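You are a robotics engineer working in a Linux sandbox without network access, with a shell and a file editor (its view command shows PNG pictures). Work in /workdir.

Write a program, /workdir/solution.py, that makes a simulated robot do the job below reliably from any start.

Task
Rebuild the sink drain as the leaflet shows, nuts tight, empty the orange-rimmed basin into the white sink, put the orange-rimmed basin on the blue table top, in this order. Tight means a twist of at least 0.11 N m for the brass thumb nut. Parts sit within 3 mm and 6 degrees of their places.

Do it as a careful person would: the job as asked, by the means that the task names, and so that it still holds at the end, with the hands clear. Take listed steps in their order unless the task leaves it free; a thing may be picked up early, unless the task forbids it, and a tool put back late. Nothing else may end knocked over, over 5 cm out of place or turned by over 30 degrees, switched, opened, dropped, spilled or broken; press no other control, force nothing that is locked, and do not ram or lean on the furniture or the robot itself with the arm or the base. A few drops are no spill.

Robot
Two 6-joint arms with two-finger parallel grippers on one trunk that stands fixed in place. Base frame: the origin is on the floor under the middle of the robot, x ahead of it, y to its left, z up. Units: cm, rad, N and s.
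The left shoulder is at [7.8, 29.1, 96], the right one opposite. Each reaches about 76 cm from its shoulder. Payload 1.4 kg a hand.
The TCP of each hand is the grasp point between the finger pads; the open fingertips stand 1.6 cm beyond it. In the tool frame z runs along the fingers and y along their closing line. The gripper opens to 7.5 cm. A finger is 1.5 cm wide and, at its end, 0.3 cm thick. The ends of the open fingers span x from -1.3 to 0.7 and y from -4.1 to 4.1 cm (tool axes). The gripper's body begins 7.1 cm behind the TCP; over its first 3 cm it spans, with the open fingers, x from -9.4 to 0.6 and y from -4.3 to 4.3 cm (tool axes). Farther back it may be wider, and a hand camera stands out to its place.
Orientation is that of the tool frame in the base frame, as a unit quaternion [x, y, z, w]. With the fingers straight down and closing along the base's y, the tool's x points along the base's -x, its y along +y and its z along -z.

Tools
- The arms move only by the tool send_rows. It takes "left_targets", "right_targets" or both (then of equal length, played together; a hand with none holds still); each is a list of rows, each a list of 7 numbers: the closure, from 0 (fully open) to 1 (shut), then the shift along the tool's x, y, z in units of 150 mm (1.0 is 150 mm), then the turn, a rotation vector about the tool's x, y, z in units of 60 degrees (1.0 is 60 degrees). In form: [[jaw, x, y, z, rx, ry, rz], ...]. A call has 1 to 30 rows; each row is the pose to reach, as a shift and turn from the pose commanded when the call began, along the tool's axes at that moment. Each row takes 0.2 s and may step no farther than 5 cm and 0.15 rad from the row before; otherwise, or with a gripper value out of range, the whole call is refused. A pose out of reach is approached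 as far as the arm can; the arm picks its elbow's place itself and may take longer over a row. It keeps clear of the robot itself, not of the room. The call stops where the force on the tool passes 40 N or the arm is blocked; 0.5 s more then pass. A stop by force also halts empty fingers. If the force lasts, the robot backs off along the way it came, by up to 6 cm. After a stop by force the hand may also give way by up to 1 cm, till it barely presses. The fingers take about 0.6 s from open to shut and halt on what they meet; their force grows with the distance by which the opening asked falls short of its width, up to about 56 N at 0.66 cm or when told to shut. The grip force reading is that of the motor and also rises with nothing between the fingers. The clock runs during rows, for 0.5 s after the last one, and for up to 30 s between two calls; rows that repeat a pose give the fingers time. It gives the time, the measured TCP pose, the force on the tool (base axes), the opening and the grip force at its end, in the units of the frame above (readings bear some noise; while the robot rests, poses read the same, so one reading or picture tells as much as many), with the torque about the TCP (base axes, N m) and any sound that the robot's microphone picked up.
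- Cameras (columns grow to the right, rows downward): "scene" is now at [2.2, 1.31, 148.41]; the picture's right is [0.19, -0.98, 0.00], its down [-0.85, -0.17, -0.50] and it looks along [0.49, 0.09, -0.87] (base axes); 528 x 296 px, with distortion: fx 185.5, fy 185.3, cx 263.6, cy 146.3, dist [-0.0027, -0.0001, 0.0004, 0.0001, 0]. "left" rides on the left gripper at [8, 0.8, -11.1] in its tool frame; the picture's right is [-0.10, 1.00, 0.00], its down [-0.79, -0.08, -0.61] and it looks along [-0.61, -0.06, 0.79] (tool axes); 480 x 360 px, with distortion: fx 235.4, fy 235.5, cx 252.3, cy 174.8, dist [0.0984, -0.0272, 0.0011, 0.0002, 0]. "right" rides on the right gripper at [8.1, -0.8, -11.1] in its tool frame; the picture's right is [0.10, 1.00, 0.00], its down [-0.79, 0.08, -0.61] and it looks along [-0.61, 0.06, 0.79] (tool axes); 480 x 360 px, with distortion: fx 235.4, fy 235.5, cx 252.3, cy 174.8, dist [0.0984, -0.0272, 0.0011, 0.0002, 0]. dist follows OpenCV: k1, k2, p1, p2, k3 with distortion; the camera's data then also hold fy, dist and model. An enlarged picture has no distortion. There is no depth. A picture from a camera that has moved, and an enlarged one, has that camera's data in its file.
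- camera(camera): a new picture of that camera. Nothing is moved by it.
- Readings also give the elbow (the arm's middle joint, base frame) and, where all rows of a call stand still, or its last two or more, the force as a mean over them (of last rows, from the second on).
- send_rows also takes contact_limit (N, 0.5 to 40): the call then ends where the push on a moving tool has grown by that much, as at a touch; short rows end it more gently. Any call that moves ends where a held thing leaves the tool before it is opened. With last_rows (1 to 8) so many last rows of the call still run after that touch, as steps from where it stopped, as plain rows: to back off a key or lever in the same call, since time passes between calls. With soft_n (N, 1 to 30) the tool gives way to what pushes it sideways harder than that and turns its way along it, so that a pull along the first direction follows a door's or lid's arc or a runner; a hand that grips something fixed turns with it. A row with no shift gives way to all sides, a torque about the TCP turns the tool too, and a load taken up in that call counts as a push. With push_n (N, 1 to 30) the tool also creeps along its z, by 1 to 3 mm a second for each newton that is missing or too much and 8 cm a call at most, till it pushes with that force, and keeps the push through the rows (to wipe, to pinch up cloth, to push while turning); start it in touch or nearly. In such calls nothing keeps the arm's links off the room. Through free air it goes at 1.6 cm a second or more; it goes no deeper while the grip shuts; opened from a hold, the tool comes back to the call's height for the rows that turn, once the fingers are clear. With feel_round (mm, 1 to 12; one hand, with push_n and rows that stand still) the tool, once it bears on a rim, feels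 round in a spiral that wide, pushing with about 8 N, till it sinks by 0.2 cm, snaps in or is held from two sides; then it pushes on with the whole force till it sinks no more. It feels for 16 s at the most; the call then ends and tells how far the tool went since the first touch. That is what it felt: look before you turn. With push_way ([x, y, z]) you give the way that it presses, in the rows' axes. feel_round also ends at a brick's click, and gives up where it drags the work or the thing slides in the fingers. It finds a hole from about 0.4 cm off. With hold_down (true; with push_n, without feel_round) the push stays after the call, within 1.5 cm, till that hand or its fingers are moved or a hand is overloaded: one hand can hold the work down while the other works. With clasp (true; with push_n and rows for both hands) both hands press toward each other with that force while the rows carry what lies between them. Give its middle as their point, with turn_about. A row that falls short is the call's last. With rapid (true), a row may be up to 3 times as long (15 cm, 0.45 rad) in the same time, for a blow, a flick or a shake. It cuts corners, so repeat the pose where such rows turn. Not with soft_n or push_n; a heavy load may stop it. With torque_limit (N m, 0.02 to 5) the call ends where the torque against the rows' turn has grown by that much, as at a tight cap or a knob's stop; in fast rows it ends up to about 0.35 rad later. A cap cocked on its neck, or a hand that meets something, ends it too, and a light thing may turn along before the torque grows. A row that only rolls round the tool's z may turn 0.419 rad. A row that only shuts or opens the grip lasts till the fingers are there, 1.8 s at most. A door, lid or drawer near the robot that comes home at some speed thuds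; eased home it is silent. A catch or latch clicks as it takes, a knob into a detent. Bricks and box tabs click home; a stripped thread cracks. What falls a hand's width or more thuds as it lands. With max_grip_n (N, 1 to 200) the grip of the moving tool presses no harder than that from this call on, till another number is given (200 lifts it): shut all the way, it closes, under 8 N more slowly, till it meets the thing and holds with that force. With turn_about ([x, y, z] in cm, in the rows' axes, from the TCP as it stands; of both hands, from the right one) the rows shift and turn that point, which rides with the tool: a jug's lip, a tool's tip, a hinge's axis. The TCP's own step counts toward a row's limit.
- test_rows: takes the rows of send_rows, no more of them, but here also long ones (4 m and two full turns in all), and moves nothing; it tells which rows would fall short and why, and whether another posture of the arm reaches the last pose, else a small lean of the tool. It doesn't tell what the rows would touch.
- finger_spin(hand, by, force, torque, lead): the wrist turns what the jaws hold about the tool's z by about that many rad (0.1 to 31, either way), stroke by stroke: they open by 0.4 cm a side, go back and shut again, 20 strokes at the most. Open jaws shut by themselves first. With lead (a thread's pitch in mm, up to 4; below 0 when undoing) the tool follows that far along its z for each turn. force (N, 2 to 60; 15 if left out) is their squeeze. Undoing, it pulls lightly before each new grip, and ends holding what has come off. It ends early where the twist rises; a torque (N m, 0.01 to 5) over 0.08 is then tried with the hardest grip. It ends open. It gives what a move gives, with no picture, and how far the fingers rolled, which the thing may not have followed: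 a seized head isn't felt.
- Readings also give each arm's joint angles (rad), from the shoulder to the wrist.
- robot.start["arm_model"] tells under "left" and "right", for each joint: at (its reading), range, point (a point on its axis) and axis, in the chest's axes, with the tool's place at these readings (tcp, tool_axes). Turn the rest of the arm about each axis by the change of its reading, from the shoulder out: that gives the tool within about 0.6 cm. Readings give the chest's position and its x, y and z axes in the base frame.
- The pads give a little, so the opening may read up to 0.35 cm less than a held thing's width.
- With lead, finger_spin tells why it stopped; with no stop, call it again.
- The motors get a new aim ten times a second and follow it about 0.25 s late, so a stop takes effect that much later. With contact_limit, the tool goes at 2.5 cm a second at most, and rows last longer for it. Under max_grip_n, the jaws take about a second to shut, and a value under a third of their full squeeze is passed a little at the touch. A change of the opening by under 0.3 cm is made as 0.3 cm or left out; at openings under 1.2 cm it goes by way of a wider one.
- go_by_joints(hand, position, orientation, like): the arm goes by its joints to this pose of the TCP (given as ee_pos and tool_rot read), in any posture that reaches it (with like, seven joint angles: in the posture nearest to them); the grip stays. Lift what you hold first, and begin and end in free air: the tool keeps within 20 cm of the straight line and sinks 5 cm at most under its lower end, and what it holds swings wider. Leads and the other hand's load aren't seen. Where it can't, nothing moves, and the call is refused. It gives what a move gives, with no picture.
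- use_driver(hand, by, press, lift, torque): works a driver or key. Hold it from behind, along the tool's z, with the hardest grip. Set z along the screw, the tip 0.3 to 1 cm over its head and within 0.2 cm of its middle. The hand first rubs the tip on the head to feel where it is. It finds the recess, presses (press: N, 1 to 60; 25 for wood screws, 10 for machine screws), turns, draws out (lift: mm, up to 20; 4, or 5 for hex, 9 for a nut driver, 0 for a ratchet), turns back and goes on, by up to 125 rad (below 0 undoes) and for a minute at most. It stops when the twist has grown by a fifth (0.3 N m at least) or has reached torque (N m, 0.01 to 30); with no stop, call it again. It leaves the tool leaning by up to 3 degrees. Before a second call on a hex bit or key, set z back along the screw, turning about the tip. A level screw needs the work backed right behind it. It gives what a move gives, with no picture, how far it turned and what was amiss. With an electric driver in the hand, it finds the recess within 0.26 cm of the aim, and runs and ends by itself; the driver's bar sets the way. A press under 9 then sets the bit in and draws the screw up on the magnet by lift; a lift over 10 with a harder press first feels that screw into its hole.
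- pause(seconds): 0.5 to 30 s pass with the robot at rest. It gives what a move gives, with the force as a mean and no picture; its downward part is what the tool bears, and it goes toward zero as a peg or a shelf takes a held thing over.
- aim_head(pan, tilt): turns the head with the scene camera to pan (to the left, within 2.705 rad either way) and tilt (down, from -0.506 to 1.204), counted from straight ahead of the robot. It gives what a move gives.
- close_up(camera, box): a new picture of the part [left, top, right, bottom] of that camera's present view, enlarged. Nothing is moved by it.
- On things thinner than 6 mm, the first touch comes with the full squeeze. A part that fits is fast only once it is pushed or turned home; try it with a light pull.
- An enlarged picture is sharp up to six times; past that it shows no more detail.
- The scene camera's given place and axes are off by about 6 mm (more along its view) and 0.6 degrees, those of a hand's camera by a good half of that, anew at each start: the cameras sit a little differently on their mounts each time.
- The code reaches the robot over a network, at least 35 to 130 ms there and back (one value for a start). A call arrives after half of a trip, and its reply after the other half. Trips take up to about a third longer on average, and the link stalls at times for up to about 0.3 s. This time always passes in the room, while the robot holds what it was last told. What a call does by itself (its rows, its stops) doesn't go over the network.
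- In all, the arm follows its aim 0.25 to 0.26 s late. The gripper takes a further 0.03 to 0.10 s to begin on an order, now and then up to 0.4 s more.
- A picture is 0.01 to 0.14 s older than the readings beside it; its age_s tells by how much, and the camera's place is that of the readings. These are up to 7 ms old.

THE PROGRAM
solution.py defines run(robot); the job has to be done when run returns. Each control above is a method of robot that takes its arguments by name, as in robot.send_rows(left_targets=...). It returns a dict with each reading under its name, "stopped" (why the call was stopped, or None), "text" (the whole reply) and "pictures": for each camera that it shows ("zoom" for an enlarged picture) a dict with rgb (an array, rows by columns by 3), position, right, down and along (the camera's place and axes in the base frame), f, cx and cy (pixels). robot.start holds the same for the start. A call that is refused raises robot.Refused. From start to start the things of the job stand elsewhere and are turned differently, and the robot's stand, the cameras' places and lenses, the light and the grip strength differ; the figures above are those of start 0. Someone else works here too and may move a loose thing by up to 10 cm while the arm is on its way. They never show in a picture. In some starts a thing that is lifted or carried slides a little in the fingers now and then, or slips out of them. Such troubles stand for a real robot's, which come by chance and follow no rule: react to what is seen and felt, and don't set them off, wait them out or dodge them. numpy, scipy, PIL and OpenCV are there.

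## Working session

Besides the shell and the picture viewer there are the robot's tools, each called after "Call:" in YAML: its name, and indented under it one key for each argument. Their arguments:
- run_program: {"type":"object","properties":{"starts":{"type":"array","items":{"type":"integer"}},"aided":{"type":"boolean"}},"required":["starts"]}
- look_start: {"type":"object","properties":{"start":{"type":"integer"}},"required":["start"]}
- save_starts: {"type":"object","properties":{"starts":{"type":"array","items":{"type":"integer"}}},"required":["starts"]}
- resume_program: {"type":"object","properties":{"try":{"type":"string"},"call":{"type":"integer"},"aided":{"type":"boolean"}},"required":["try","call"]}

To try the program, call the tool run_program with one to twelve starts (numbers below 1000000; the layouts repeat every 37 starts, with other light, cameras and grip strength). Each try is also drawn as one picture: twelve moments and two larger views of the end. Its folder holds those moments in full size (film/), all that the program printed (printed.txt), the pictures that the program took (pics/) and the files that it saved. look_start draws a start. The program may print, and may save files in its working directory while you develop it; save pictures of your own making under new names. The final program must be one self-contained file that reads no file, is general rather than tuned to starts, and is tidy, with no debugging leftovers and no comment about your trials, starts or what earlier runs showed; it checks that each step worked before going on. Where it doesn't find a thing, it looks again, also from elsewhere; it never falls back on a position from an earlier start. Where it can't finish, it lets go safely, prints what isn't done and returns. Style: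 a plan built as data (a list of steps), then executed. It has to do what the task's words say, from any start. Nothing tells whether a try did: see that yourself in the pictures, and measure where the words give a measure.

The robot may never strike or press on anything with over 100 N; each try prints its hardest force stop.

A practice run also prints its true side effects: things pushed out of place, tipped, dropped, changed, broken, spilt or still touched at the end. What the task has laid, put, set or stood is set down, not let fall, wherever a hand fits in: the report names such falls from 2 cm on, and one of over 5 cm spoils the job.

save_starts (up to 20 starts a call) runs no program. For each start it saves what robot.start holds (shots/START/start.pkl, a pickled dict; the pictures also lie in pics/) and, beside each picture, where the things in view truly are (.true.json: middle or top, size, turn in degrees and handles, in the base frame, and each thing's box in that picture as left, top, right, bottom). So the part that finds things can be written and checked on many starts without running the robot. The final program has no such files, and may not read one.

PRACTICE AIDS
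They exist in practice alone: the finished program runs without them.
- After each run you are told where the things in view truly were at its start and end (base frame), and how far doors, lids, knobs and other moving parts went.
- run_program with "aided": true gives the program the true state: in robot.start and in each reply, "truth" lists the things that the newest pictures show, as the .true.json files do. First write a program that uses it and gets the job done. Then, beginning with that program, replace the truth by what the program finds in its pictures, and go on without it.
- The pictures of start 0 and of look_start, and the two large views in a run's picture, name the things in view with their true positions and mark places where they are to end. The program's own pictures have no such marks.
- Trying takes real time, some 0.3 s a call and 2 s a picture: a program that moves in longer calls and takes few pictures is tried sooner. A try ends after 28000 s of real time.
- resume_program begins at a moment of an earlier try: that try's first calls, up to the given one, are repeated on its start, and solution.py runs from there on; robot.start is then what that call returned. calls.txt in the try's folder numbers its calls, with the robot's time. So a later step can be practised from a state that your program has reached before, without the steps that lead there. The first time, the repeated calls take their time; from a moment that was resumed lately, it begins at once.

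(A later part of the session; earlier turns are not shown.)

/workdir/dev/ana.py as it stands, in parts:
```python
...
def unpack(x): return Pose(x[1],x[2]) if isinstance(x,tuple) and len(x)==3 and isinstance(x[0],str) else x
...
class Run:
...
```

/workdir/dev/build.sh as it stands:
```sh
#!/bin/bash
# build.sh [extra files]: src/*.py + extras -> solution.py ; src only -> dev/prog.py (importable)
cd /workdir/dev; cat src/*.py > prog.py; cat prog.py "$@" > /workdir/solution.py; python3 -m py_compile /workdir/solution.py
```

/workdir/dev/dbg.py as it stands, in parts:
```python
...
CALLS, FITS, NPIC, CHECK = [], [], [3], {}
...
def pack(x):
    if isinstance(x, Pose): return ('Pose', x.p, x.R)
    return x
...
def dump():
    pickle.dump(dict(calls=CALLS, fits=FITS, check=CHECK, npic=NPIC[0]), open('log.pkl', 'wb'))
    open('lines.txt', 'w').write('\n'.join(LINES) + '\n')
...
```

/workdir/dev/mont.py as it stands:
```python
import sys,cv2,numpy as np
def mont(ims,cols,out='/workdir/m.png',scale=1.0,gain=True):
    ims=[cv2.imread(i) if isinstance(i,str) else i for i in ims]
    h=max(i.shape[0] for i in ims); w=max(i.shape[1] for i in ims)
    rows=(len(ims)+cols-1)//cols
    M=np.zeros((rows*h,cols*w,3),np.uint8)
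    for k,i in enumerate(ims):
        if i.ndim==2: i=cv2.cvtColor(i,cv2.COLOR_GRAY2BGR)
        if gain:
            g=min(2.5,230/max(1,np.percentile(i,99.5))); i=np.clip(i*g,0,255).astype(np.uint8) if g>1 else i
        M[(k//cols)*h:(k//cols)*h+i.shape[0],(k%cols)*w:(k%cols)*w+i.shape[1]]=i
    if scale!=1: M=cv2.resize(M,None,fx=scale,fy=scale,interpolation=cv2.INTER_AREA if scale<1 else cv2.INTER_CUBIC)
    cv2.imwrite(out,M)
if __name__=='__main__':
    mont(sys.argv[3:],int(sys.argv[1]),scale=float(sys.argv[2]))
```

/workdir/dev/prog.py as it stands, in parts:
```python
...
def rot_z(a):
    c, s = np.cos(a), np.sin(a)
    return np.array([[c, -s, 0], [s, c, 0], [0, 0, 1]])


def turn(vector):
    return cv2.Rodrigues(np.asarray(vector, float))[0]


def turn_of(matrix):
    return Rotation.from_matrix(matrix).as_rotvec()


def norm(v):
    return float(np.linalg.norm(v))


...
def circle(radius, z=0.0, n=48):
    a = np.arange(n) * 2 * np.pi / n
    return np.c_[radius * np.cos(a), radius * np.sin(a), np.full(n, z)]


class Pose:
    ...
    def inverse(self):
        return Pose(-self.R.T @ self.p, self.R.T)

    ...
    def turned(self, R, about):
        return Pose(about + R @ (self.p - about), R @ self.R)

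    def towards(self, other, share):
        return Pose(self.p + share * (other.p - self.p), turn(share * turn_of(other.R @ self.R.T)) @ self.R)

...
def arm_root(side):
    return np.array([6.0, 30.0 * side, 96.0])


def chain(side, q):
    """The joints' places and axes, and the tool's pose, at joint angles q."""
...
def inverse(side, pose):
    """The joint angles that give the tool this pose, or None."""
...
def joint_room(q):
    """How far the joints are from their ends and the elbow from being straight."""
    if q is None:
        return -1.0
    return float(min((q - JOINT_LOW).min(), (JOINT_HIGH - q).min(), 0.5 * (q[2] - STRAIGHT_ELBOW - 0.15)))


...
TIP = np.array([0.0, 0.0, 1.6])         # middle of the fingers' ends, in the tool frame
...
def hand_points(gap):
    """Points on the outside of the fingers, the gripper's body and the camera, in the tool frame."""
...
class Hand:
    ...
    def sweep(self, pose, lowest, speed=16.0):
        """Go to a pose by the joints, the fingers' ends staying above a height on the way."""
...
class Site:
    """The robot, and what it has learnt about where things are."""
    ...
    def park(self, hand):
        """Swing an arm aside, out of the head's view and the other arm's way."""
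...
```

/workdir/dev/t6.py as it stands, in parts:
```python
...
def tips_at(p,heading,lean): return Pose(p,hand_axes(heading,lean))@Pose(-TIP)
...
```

View /workdir/runs/024_start1/film.png

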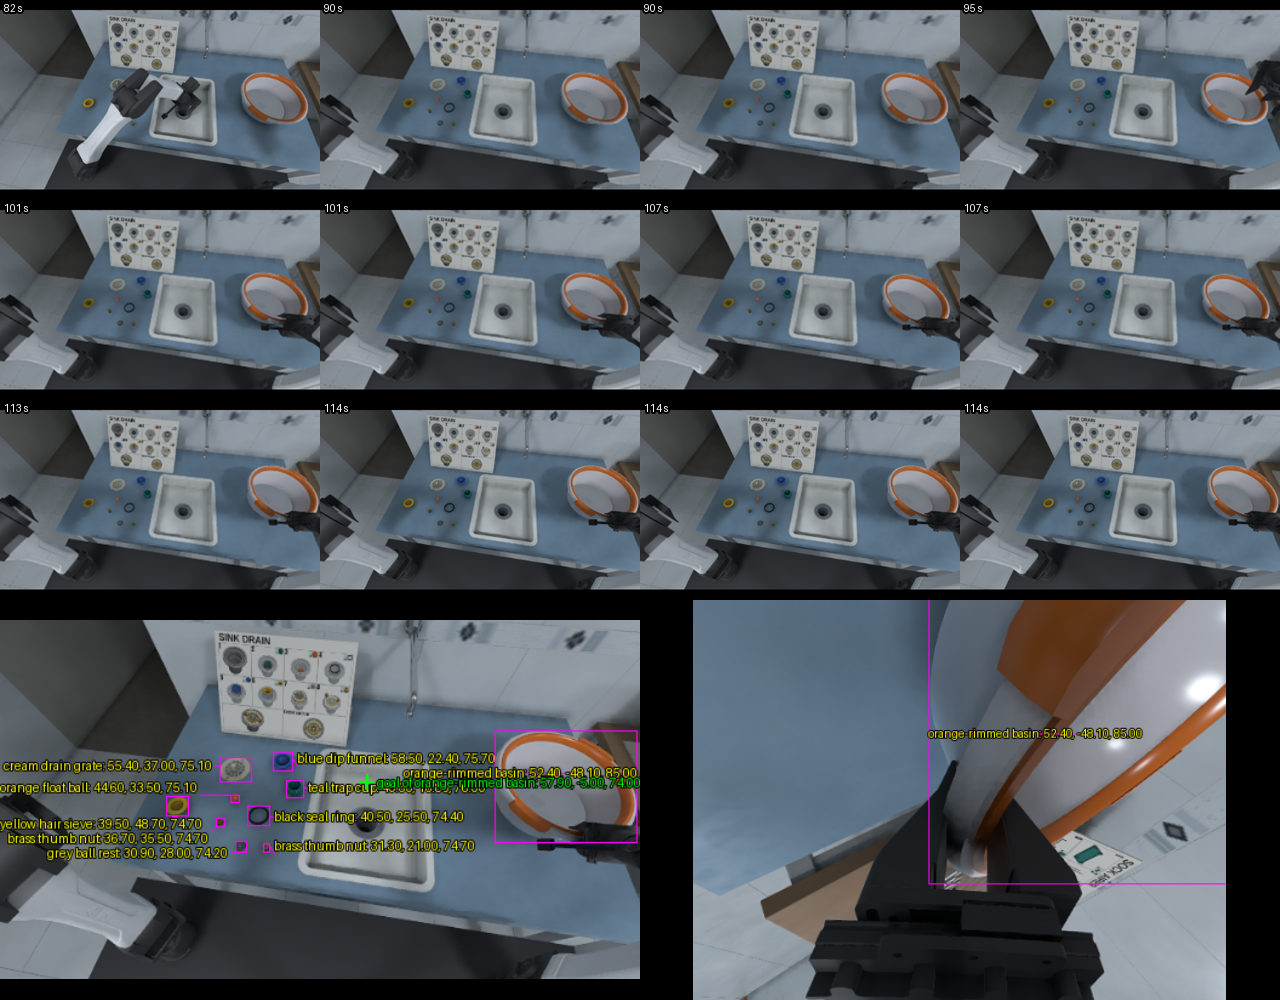

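```bash
cd /workdir/dev; cat > t12.py <<'E'
def run(robot):
    try:
        s=Site(robot); h=s.left; s.park(s.right); h.sweep(tips_at(np.array([40,30,84.]),0,0),84); out=[]
        rng=np.random.default_rng(0)
        for k in range(260):
            b=rng.uniform(-1.3,1.0); rel=rng.uniform(-1.7,1.7); lean=rng.uniform(-.3,.6); z=rng.choice([74.5,74.5,77,84,92]); roll=0
            if k>=190: rel=rng.choice([-1,1])*rng.uniform(1.2,1.9); lean=.36; roll=-np.sign(rel)*rng.uniform(.3,.8)*-1; z=rng.choice([82,88])
            P=[]
            for r in np.arange(36,8,-1.):
                p=tips_at(np.r_[arm_root(1)[:2]+r*rot_z(b)[:2,0],z],b+rel,lean); p=p.turned(turn(roll*rot_z(b+rel)[:,0]),p(TIP))
                if joint_room(inverse(1,p))>0: P.append(p)
                elif P: break
            if len(P)<2: continue
            rows=[[0.]+[float(x) for x in np.r_[(h.command.inverse()@p).p/15,turn_of(h.command.R.T@p.R)*3/np.pi]] for p in P]
            r=robot.test_rows(left_targets=rows); out.append((b,rel,lean,z,roll,[pack(p) for p in P],r['text']))
        CHECK['out']=out
    except Exception: print(traceback.format_exc()[-600:])
    finally: dump()
E
./build.sh dbg.py t6.py t12.py
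```

```text
(no output)
```

Call:
run_program:
  starts: [1]

```text
start 1: the program ran to its end; ended at 23 s after 262 calls; force stops 0; side effects: none; picture: runs/025_start1/film.png
truly, at the start (base frame, cm): teal trap cup middle [49.6, 16.8, 76.0], turned -38.0 degrees; orange float ball middle [44.6, 33.5, 75.1], turned -16.0 degrees; black seal ring middle [40.5, 25.5, 74.4], turned 169.0 degrees; blue dip funnel middle [58.5, 22.4, 75.7], turned -53.0 degrees; yellow hair sieve middle [39.5, 48.7, 74.7], turned 149.0 degrees; cream drain grate middle [55.4, 37.0, 75.1], turned -18.0 degrees; brass thumb nut middle [36.7, 35.5, 74.7], turned -50.0 degrees; brass thumb nut middle [31.3, 21.0, 74.7], turned -17.0 degrees; orange-rimmed basin middle [52.6, -47.5, 79.8], turned -40.0 degrees; blue table top top [57.9, -5.0, 74.0], turned -90.0 degrees; grey ball rest middle [30.9, 28.0, 74.2], turned -90.0 degrees
truly, at the end (base frame, cm): teal trap cup middle [49.6, 16.8, 76.0], turned -38.0 degrees; orange float ball middle [44.6, 33.5, 75.1], turned -16.0 degrees; black seal ring middle [40.5, 25.5, 74.4], turned 169.0 degrees; blue dip funnel middle [58.5, 22.4, 75.7], turned -53.0 degrees; yellow hair sieve middle [39.5, 48.7, 74.7], turned 149.0 degrees; cream drain grate middle [55.4, 37.0, 75.1], turned -18.0 degrees; brass thumb nut middle [36.7, 35.5, 74.7], turned -50.0 degrees; brass thumb nut middle [31.3, 21.0, 74.7], turned -17.0 degrees; orange-rimmed basin middle [52.6, -47.5, 79.8], turned -40.0 degrees; blue table top top [57.9, -5.0, 74.0], turned -90.0 degrees; grey ball rest middle [30.9, 28.0, 74.2], turned -90.0 degrees; drain leaflet middle [79.3, 25.0, 87.3], turned -91.0 degrees
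```

```bash
cd /workdir/dev; python3 - <<'E'
from ana import *
O=Run(25).check['out']; print(len(O))
for o in O[:8]: print(np.array(o[:5]),len(o[5]),o[6][:500])
E
```

```text
260
[ 0.17 -0.78 -0.26 74.5   0.  ] 28 left hand would fall short: row 25, 26, 27, 28 (row 25: the arm would meet the robot's body; short by 1.2 cm and 0.0 rad; no clear posture reaches the last pose from here)
[ 0.57  1.4   0.25 74.5   0.  ] 27 left hand would fall short: row 17, 18, 19, 20, 21, 22, 23, 24, 25, 26, 27 (row 17: the arm would meet the robot's body; short by 1.3 cm and 0.0 rad; no clear posture reaches the last pose from here)
[ 0.38  0.15  0.54 74.5   0.  ] 17 left hand would fall short: row 11, 12, 13, 14, 15, 16, 17 (row 11: the arm would meet the robot's body; short by 1.1 cm and 0.0 rad; no clear posture reaches the last pose from here; it does with the tool turned by [-0.262, 0.454, 0.0] rad about the base axes)
[-1.29  1.22 -0.27 92.    0.  ] 28 left hand would fall short: row 27, 28 (row 27: the arm would meet the robot's body; short by 1.1 cm and 0.0 rad; no clear posture reaches the last pose from here)
[ 0.38 -1.1   0.48 74.5   0.  ] 26 left hand would fall short: row 19, 20, 21, 22, 23, 24, 25, 26 (row 19: the arm would meet the robot's body; short by 0.9 cm and 0.0 rad; no clear posture reaches the last pose from here)
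[-0.61 -0.26 -0.27 77.    0.  ] 28 left hand would fall short: row 20, 21, 22, 23, 24, 25, 26, 27, 28 (row 20: the arm would meet the robot's body; short by 0.5 cm and 0.0 rad; no clear posture reaches the last pose from here)
[-1.01  0.58  0.28 74.5   0.  ] 25 left hand would fall short: row 1, 2, 3, 4, 5, 6, 7, 8, 9, 10, 11, 12, 13, 14, 15, 16, 17, 18, 19, 20, 21, 22, 23, 24, 25 (row 1: the arm would meet the robot's body; short by 5.4 cm and 0.087 rad; no clear posture reaches the last pose from here)
[-0.42  1.69  0.58 84.    0.  ] 17 every row is in reach
```

```bash
cd /workdir/dev; cat > d4.py <<'E'
from ana import *
import re
O=Run(25).check['out']
rows=[]
for b,rel,lean,z,roll,P,t in O:
    m=re.search(r'\(row (\d+): ([^;]*);',t); P=[unpack(p) for p in P]
    k=int(m.group(1))-1 if m else len(P); why=m.group(2) if m else 'ok'
    rows.append((b,rel,lean,z,roll,P,k,why))
if __name__=='__main__':
    from collections import Counter; print(Counter(r[-1] for r in rows))
    im=np.full((800,700,3),255,np.uint8); im2=im.copy()
    f=lambda p:(int(350-(p[1]-20)*9),int(600-p[0]*14))
    for b,rel,lean,z,roll,P,k,why in rows:
        if k==0: continue
        pts=P[k-1](hand_points(7.5)); q=inverse(1,P[k-1]); ch=chain(1,q)[0]
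        for p in np.vstack([pts[-33:],ch[3:]]):
            cv2.circle(im,f(p),1,(200,0,0) if p[2]<90 else (0,0,220),-1)
            cv2.circle(im2,(int(100+14*np.hypot(p[0]-6,p[1]-30)),int(750-(p[2]-72)*16)),1,(0,0,0),-1)
    for x in range(0,40,10): cv2.line(im,f((x,-20)),f((x,70)),(0,160,0)); cv2.line(im2,(100+14*x,0),(100+14*x,800),(0,160,0))
    for y in range(-10,60,10): cv2.line(im,f((-10,y)),f((50,y)),(0,160,0))
    for z in range(80,120,10): cv2.line(im2,(0,750-(z-72)*16),(700,750-(z-72)*16),(0,160,0))
    mont([im,im2],2,gain=False)
    print([(np.array(r[:5]),r[-1][:22]) for r in rows if r[6]==0][:30])
E
python3 d4.py
```

```text
Counter({"the arm would meet the robot's body": 243, 'ok': 17})
[(array([-1.01,  0.58,  0.28, 74.5 ,  0.  ]), 'the arm would meet the'), (array([-0.99,  0.75,  0.17, 74.5 ,  0.  ]), 'the arm would meet the'), (array([-1.29,  0.93,  0.58, 77.  ,  0.  ]), 'the arm would meet the'), (array([-1.13, -0.08,  0.09, 74.5 ,  0.  ]), 'the arm would meet the'), (array([-1.24, -1.14,  0.5 , 77.  ,  0.  ]), 'the arm would meet the'), (array([-1.27,  0.72,  0.35, 77.  ,  0.  ]), 'the arm would meet the'), (array([-1.13, -1.64,  0.22, 77.  ,  0.  ]), 'the arm would meet the'), (array([-1.29, -0.6 ,  0.59, 74.5 ,  0.  ]), 'the arm would meet the'), (array([-0.84,  0.46,  0.41, 74.5 ,  0.  ]), 'the arm would meet the'), (array([-0.97, -1.65,  0.09, 77.  ,  0.  ]), 'the arm would meet the'), (array([-1.02, -1.44,  0.18, 74.5 ,  0.  ]), 'the arm would meet the'), (array([-1.24,  1.8 ,  0.36, 82.  ,  0.57]), 'the arm would meet the'), (array([-1.23,  1.63,  0.36, 82.  ,  0.35]), 'the arm would meet the'), (array([-1.02,  1.68,  0.36, 88.  ,  0.77]), 'the arm would meet the'), (array([ 0.85,  1.78,  0.36, 88.  ,  0.73]), 'the arm would meet the'), (array([-1.15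, -1.25,  0.36, 82.  , -0.76]), 'the arm would meet the'), (array([-1.26,  1.43,  0.36, 88.  ,  0.54]), 'the arm would meet the')]
```

View /workdir/m.png

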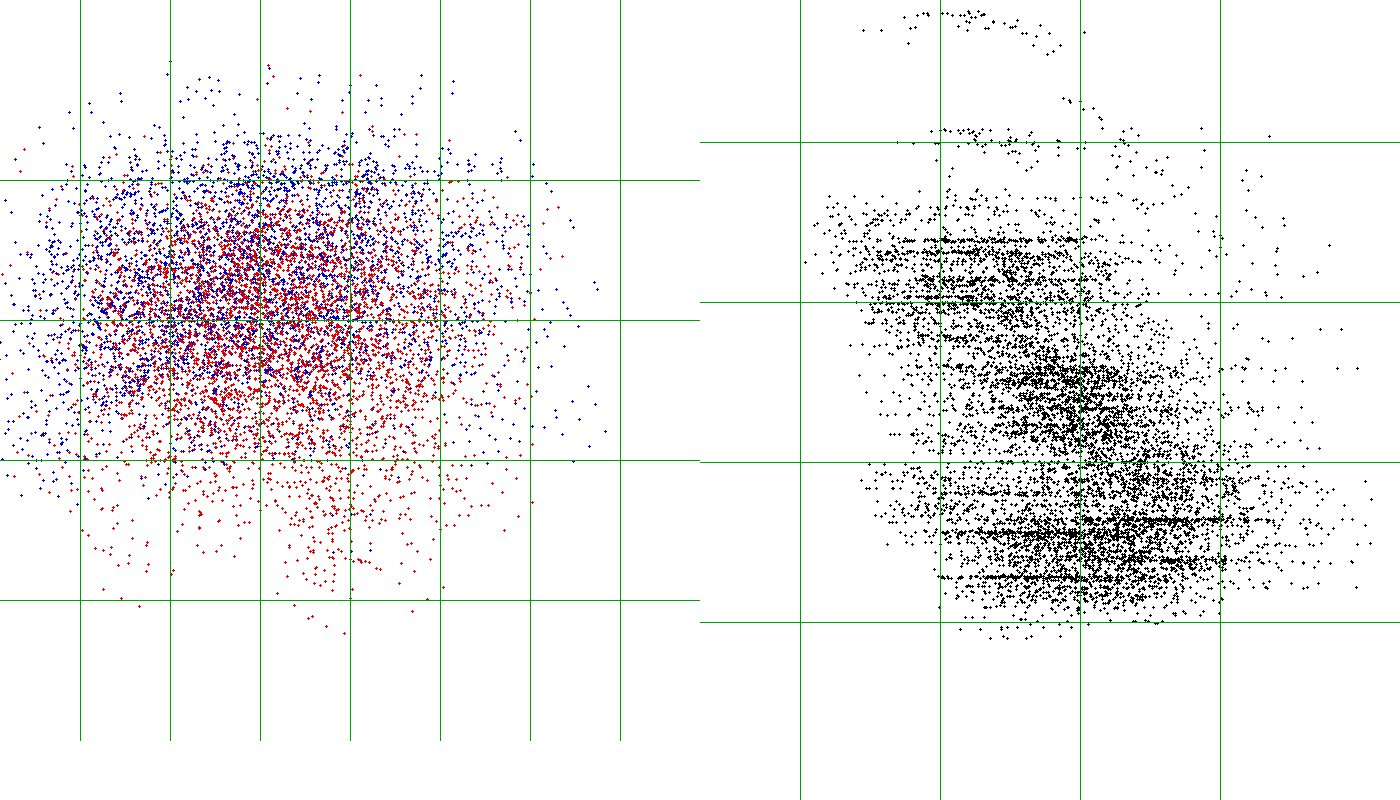

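```bash
cd /workdir/dev; cat > d5.py <<'E'
from d4 import *
from scipy.optimize import least_squares
D=[r for r in rows if 0<r[6]<len(r[5])]
B=[r[5][r[6]-1].towards(r[5][r[6]],.4) for r in D]
def feats(p):
    ch=chain(1,inverse(1,p))[0]
    return np.vstack([p([[0,0,0],[8,0,-11.1],[-4.4,0,-9]]),ch[4],ch[3]])
F=np.array([feats(p) for p in B])
o=np.argsort([r[0] for r in D])
for i in o[::4]: print(np.array(D[i][:5]),'tip',F[i,0].round(),'cam',F[i,1].round(),'body',F[i,2].round(),'wr',F[i,3].round(),F[i,4].round())
E
python3 d5.py
```

```text
[-1.29  1.22 -0.27 92.    0.  ] tip [ 9. 20. 94.] cam [  5.  20. 106.] body [ 16.  19. 101.] wr [ 18.  19. 108.] [ 19.  18. 116.]
[-1.1   1.56  0.36 88.    0.38] tip [11. 20. 89.] cam [ 2. 12. 96.] body [13. 17. 99.] wr [ 12.  13. 105.] [ 13.  11. 112.]
[-1.04  0.78  0.53 92.    0.  ] tip [12. 19. 93.] cam [-0. 23. 99.] body [ 11.  20. 103.] wr [  7.  21. 110.] [  7.  22. 117.]
[-1.01 -1.45 -0.24 92.    0.  ] tip [12. 20. 94.] cam [ 16.  23. 106.] body [  7.  16. 101.] wr [  6.  15. 109.] [  6.  14. 116.]
[-0.96  1.71  0.36 82.    0.58] tip [19. 11. 83.] cam [14. -0. 90.] body [24.  7. 92.] wr [24.  2. 98.] [ 27.  -1. 104.]
[-0.89 -0.38 -0.24 84.    0.  ] tip [20. 12. 86.] cam [19. 17. 98.] body [22.  6. 93.] wr [ 23.   4. 101.] [ 24.   3. 108.]
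[-0.85 -1.47  0.36 82.   -0.46] tip [20. 14. 83.] cam [31. 20. 90.] body [23. 11. 92.] wr [27. 10. 99.] [ 30.   8. 105.]
[-0.84  1.29  0.36 88.    0.72] tip [16. 18. 89.] cam [ 8.  9. 95.] body [19. 12. 97.] wr [ 19.   7. 102.] [ 21.   3. 108.]
[-0.78 -1.44  0.36 88.   -0.63] tip [15. 22. 89.] cam [25. 29. 95.] body [19. 18. 97.] wr [ 24.  18. 103.] [ 27.  15. 109.]
[-0.77  0.51 -0.06 74.5   0.  ] tip [18. 18. 76.] cam [11. 20. 88.] body [23. 17. 85.] wr [23. 17. 92.] [ 24.  17. 100.]
[-0.73  1.04  0.11 74.5   0.  ] tip [26. 12. 76.] cam [17.  9. 86.] body [29. 13. 86.] wr [28. 13. 93.] [ 28.  13. 100.]
[-0.68  0.59  0.21 92.    0.  ] tip [13. 24. 94.] cam [  3.  25. 103.] body [ 16.  24. 103.] wr [ 14.  24. 111.] [ 13.  25. 118.]
[-0.63  1.68  0.36 82.    0.7 ] tip [20. 19. 83.] cam [18.  7. 89.] body [26. 17. 91.] wr [29. 12. 96.] [ 33.   9. 102.]
[-0.61 -1.66  0.36 82.   -0.66] tip [20. 21. 83.] cam [31. 27. 89.] body [24. 16. 91.] wr [29. 15. 97.] [ 33.  13. 102.]
[-0.59 -0.05  0.5  74.5   0.  ] tip [28. 15. 76.] cam [18. 23. 82.] body [28. 15. 86.] wr [25. 18. 93.] [22. 20. 99.]
[-0.54  1.51 -0.12 74.5   0.  ] tip [21. 21. 76.] cam [17. 16. 88.] body [24. 26. 84.] wr [25. 26. 92.] [25. 26. 99.]
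[-0.48  1.41  0.38 84.    0.  ] tip [20. 22. 85.] cam [13. 13. 93.] body [21. 22. 95.] wr [ 19.  20. 103.] [ 19.  20. 110.]
[-0.46 -1.43  0.29 74.5   0.  ] tip [25. 21. 76.] cam [28. 32. 84.] body [24. 20. 86.] wr [25. 22. 93.] [ 25.  22. 101.]
[-0.41  0.38  0.3  77.    0.  ] tip [23. 22. 79.] cam [13. 23. 87.] body [25. 22. 88.] wr [23. 22. 96.] [ 21.  23. 103.]
[-0.39 -1.01  0.54 92.    0.  ] tip [18. 26. 93.] cam [16. 38. 99.] body [ 18.  27. 103.] wr [ 18.  30. 110.] [ 17.  30. 117.]
[-0.34  1.6   0.36 82.    0.62] tip [20. 24. 83.] cam [21. 12. 89.] body [26. 23. 91.] wr [29. 19. 97.] [ 33.  18. 103.]
[-0.31 -0.04  0.58 84.    0.  ] tip [25. 24. 85.] cam [13. 28. 90.] body [24. 24. 95.] wr [ 20.  26. 102.] [ 16.  27. 108.]
[-0.24  0.03  0.41 74.5   0.  ] tip [30. 24. 76.] cam [19. 27. 83.] body [31. 24. 86.] wr [28. 25. 93.] [ 25.  25. 100.]
[-0.21  1.1  -0.14 74.5   0.  ] tip [20. 27. 76.] cam [16. 22. 88.] body [24. 31. 84.] wr [25. 32. 92.] [25. 32. 99.]
[-0.18  1.66 -0.14 74.5   0.  ] tip [22. 27. 76.] cam [22. 21. 88.] body [23. 33. 84.] wr [23. 34. 92.] [23. 34. 99.]
[-0.14  0.86  0.52 74.5   0.  ] tip [29. 26. 76.] cam [19. 18. 82.] body [28. 26. 86.] wr [25. 23. 92.] [ 23.  24. 100.]
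[-0.1  -0.25 -0.26 74.5   0.  ] tip [18. 29. 76.] cam [13. 30. 89.] body [24. 26. 84.] wr [26. 26. 91.] [28. 25. 98.]
[-0.05  1.31  0.36 82.    0.45] tip [20. 29. 83.] cam [20. 17. 90.] body [24. 28. 92.] wr [27. 25. 99.] [ 30.  24. 106.]
[-0.01 -0.72  0.07 77.    0.  ] tip [22. 30. 79.] cam [15. 36. 89.] body [24. 27. 88.] wr [24. 28. 95.] [ 23.  28. 103.]
[ 0.01 -1.89  0.36 88.   -0.31] tip [17. 31. 89.] cam [23. 41. 97.] body [20. 29. 99.] wr [ 23.  31. 106.] [ 26.  31. 113.]
[ 0.03 -1.04  0.17 84.    0.  ] tip [20. 31. 86.] cam [15. 39. 95.] body [22. 28. 95.] wr [ 21.  29. 103.] [ 20.  29. 110.]
[ 0.05 -0.08 -0.07 92.    0.  ] tip [17. 30. 94.] cam [  9.  31. 105.] body [ 22.  30. 102.] wr [ 22.  30. 110.] [ 23.  30. 117.]
[ 0.08  1.48  0.36 82.    0.73] tip [21. 31. 83.] cam [26. 19. 89.] body [27. 31. 91.] wr [32. 29. 96.] [ 37.  28. 101.]
[ 0.11  0.66  0.23 77.    0.  ] tip [22. 32. 79.] cam [15. 24. 88.] body [24. 33. 88.] wr [23. 32. 96.] [ 21.  32. 103.]
[ 0.17 -0.78 -0.26 74.5   0.  ] tip [19. 32. 76.] cam [15. 35. 89.] body [24. 28. 84.] wr [26. 27. 91.] [27. 27. 98.]
[ 0.24 -0.24 -0.18 84.    0.  ] tip [19. 33. 86.] cam [14. 33. 98.] body [25. 33. 94.] wr [ 27.  33. 101.] [ 28.  33. 108.]
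[ 0.27  1.26  0.36 88.    0.35] tip [17. 32. 89.] cam [19. 21. 97.] body [20. 33. 99.] wr [ 23.  30. 105.] [ 25.  30. 112.]
[ 0.29  1.4   0.44 74.5   0.  ] tip [23. 34. 76.] cam [24. 22. 83.] body [23. 34. 86.] wr [23. 31. 93.] [ 24.  31. 100.]
[ 0.35 -1.65  0.38 74.5   0.  ] tip [23. 37. 76.] cam [20. 48. 83.] body [23. 36. 86.] wr [23. 39. 93.] [ 23.  39. 100.]
[ 0.38  0.39 -0.27 74.5   0.  ] tip [20. 36. 76.] cam [16. 32. 89.] body [25. 40. 84.] wr [26. 42. 91.] [28. 43. 98.]
[ 0.42  1.23 -0.08 92.    0.  ] tip [17. 35. 94.] cam [ 17.  28. 105.] body [ 16.  40. 102.] wr [ 16.  41. 110.] [ 16.  41. 117.]
[ 0.47  0.24 -0.22 74.5   0.  ] tip [20. 37. 76.] cam [16. 34. 89.] body [25. 41. 84.] wr [26. 42. 91.] [28. 43. 99.]
[ 0.52  0.19 -0.1  84.    0.  ] tip [20. 38. 86.] cam [14. 33. 97.] body [24. 41. 94.] wr [ 24.  42. 102.] [ 25.  42. 109.]
[ 0.54  1.44 -0.06 74.5   0.  ] tip [24. 41. 76.] cam [27. 34. 88.] body [22. 45. 85.] wr [21. 46. 92.] [ 22.  46. 100.]
[ 0.59 -0.35 -0.04 74.5   0.  ] tip [18. 38. 76.] cam [11. 36. 87.] body [23. 39. 85.] wr [23. 39. 93.] [ 23.  39. 100.]
[ 0.61 -0.82 -0.16 77.    0.  ] tip [17. 38. 79.] cam [11. 39. 91.] body [23. 37. 87.] wr [24. 36. 94.] [ 25.  37. 102.]
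[ 0.64  1.28  0.36 82.    0.56] tip [20. 40. 83.] cam [28. 30. 90.] body [25. 42. 92.] wr [29. 41. 98.] [ 33.  43. 104.]
[ 0.68  0.22  0.14 74.5   0.  ] tip [24. 45. 76.] cam [18. 37. 86.] body [26. 47. 86.] wr [25. 46. 93.] [ 25.  46. 100.]
[ 0.7  -1.76  0.36 88.   -0.5 ] tip [14. 37. 89.] cam [11. 49. 96.] body [18. 39. 98.] wr [ 20.  43. 104.] [ 23.  45. 111.]
[ 0.72 -1.4   0.34 77.    0.  ] tip [23. 45. 79.] cam [14. 52. 86.] body [24. 44. 88.] wr [22. 46. 96.] [ 21.  46. 103.]
[ 0.74 -1.44 -0.29 92.    0.  ] tip [15. 38. 94.] cam [ 11.  40. 106.] body [ 20.  33. 101.] wr [ 22.  32. 108.] [ 23.  32. 115.]
[ 0.77 -1.41  0.33 74.5   0.  ] tip [22. 46. 76.] cam [13. 53. 84.] body [23. 45. 86.] wr [21. 47. 93.] [ 21.  47. 101.]
[ 0.82 -1.18  0.23 84.    0.  ] tip [18. 44. 86.] cam [ 9. 47. 95.] body [20. 43. 95.] wr [ 19.  44. 103.] [ 18.  43. 110.]
[ 0.87 -0.46 -0.21 74.5   0.  ] tip [16. 42. 76.] cam [11. 40. 89.] body [22. 44. 84.] wr [23. 45. 91.] [25. 46. 99.]
[ 0.9  -1.19  0.58 92.    0.  ] tip [14. 41. 93.] cam [ 1. 45. 98.] body [ 12.  41. 103.] wr [  8.  42. 110.] [  9.  43. 117.]
[ 0.94 -1.33  0.11 74.5   0.  ] tip [19. 48. 76.] cam [11. 52. 86.] body [22. 47. 86.] wr [22. 47. 93.] [ 21.  47. 100.]
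[ 0.99  1.53  0.11 92.    0.  ] tip [13. 40. 94.] cam [ 20.  34. 104.] body [ 10.  42. 103.] wr [ 11.  41. 111.] [ 10.  41. 118.]
```

```bash
cd /workdir/dev; cat > d6.py <<'E'
from d4 import *
from scipy.optimize import least_squares
D=[r for r in rows if 0<r[6]<len(r[5])]
B=[r[5][r[6]-1].towards(r[5][r[6]],.4) for r in D]
Rs=np.array([p.R for p in B]); Ps=np.array([p.p for p in B])
def parts(x,Rs=Rs,Ps=Ps):
    out=[]
    for i in range(3):
        p=Ps+Rs@np.array([x[4*i],0,x[4*i+1]])
        out.append(np.linalg.norm(np.c_[p[:,0]-6,p[:,1]-30,np.maximum(0,p[:,2]-x[12])],axis=1)-x[4*i+2])
        out.append(np.linalg.norm(np.c_[np.maximum(0,p[:,0]-x[13]),np.maximum(0,np.abs(p[:,1])-x[14]),np.maximum(0,p[:,2]-x[15])],axis=1)-x[4*i+3])
    return np.array(out)
best=None; rng=np.random.default_rng(0)
x0=np.array([0,0,12,10,8,-11,10,8,-4.4,-9,18,14,90,6,20,90.])
for k in range(60):
    f=least_squares(lambda x:np.r_[parts(x).min(0),(x-x0)*.03],x0+rng.normal(size=16)*2.5*(k>0),loss='soft_l1')
    if best is None or f.cost<best.cost: best=f
print(best.cost,best.x.round(1)); c=parts(best.x); print(np.percentile(c.min(0),[1,5,25,50,75,90,95,99]),np.bincount(c.argmin(0)))
for i in np.argsort(-c.min(0))[:14]: print(np.array(D[i][:5]),c[:,i],B[i].p)
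E
python3 d6.py
```

```text
0.7357210259699989 [  4.3  -8.4  10.4   0.    9.9 -12.1   9.6   0.   -2.6  -3.5  15.    0.   80.8  24.6  48.1  97.7]
[-0. -0. -0. -0. -0. -0. -0.  0.] [  0   0   1  33   1 191]
[-0.03  0.32  0.46 92.    0.  ] [10.95  1.31 10.44  2.08 10.18  0.01] [23.91 29.26 93.43]
[ 0.93 -1.65  0.48 74.5   0.  ] [14.34  5.52 18.55  9.96  7.61  0.01] [19.03 48.55 75.92]
[ 0.87 -1.15  0.47 74.5   0.  ] [11.2   2.25 12.59  4.06  8.61  0.  ] [20.46 48.29 75.93]
[-0.57 -1.08  0.49 92.    0.  ] [11.34  1.07 14.16  1.64  6.68  0.  ] [17.49 23.38 93.41]
[ 0.54 -0.06  0.43 92.    0.  ] [11.44  1.56 10.48  2.54 11.06  0.  ] [22.19 39.8  93.45]
[ 0.27  1.1   0.51 92.    0.  ] [11.35  0.94 14.19  1.42  6.66 -0.  ] [18.94 32.91 93.4 ]
[-0.06 -0.19  0.54 84.    0.  ] [ 4.32 -0.    1.59 -0.    6.18  0.57] [24.77 29.02 85.37]
[ 0.38  0.15  0.54 74.5   0.  ] [ 7.58 -0.    1.86 -0.   11.19  5.76] [30.01 39.4  75.87]
[ 0.59 -0.29  0.45 74.5   0.  ] [11.55 -0.    6.41 -0.   14.72  6.07] [29.9  46.32 75.94]
[ 0.25 -0.62  0.34 74.5   0.  ] [ 8.8  -0.    6.26 -0.   10.21  5.92] [29.34 36.27 76.01]
[-0.39  1.39  0.21 74.5   0.  ] [ 9.29 -0.   12.29 -0.    4.92  0.32] [23.95 22.27 76.07]
[ 0.57  0.57  0.56 77.    0.  ] [ 5.65 -0.    3.29 -0.    7.24  0.22] [24.69 41.39 78.35]
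[-0.31 -0.04  0.58 84.    0.  ] [ 4.45 -0.    0.82 -0.    6.87  0.41] [24.79 23.99 85.34]
[ 0.05  0.18  0.43 74.5   0.  ] [ 7.43 -0.    2.03 -0.   10.83  7.19] [30.92 31.08 75.96]
```

```bash
cd /workdir; ls dev dev/src; wc -l dev/src/*.py
```

```text
dev:
a1.py
a2.py
a3.py
a4.py
a5.py
a6.py
a7.py
ana.py
b1.py
b2.py
b3.py
b4.py
b5.py
b6.py
b7.py
b8.py
b9.py
build.sh
c1.py
cm.py
d1.py
d2.py
d3.py
d4.py
d5.py
d6.py
dbg.py
fr.py
kin.py
lib0.py
lib1.py
mk.sh
mont.py
prog.py
res.py
rz.py
src
t1.py
t10.py
t11.py
t12.py
t2.py
t3.py
t4.py
t5.py
t6.py
t7.py
t8.py
t9.py
vis0.py
vis1.py

dev/src:
a_base.py
b_vision.py
c_hand.py
d_site.py
  253 dev/src/a_base.py
  348 dev/src/b_vision.py
  275 dev/src/c_hand.py
  140 dev/src/d_site.py
 1016 total
```

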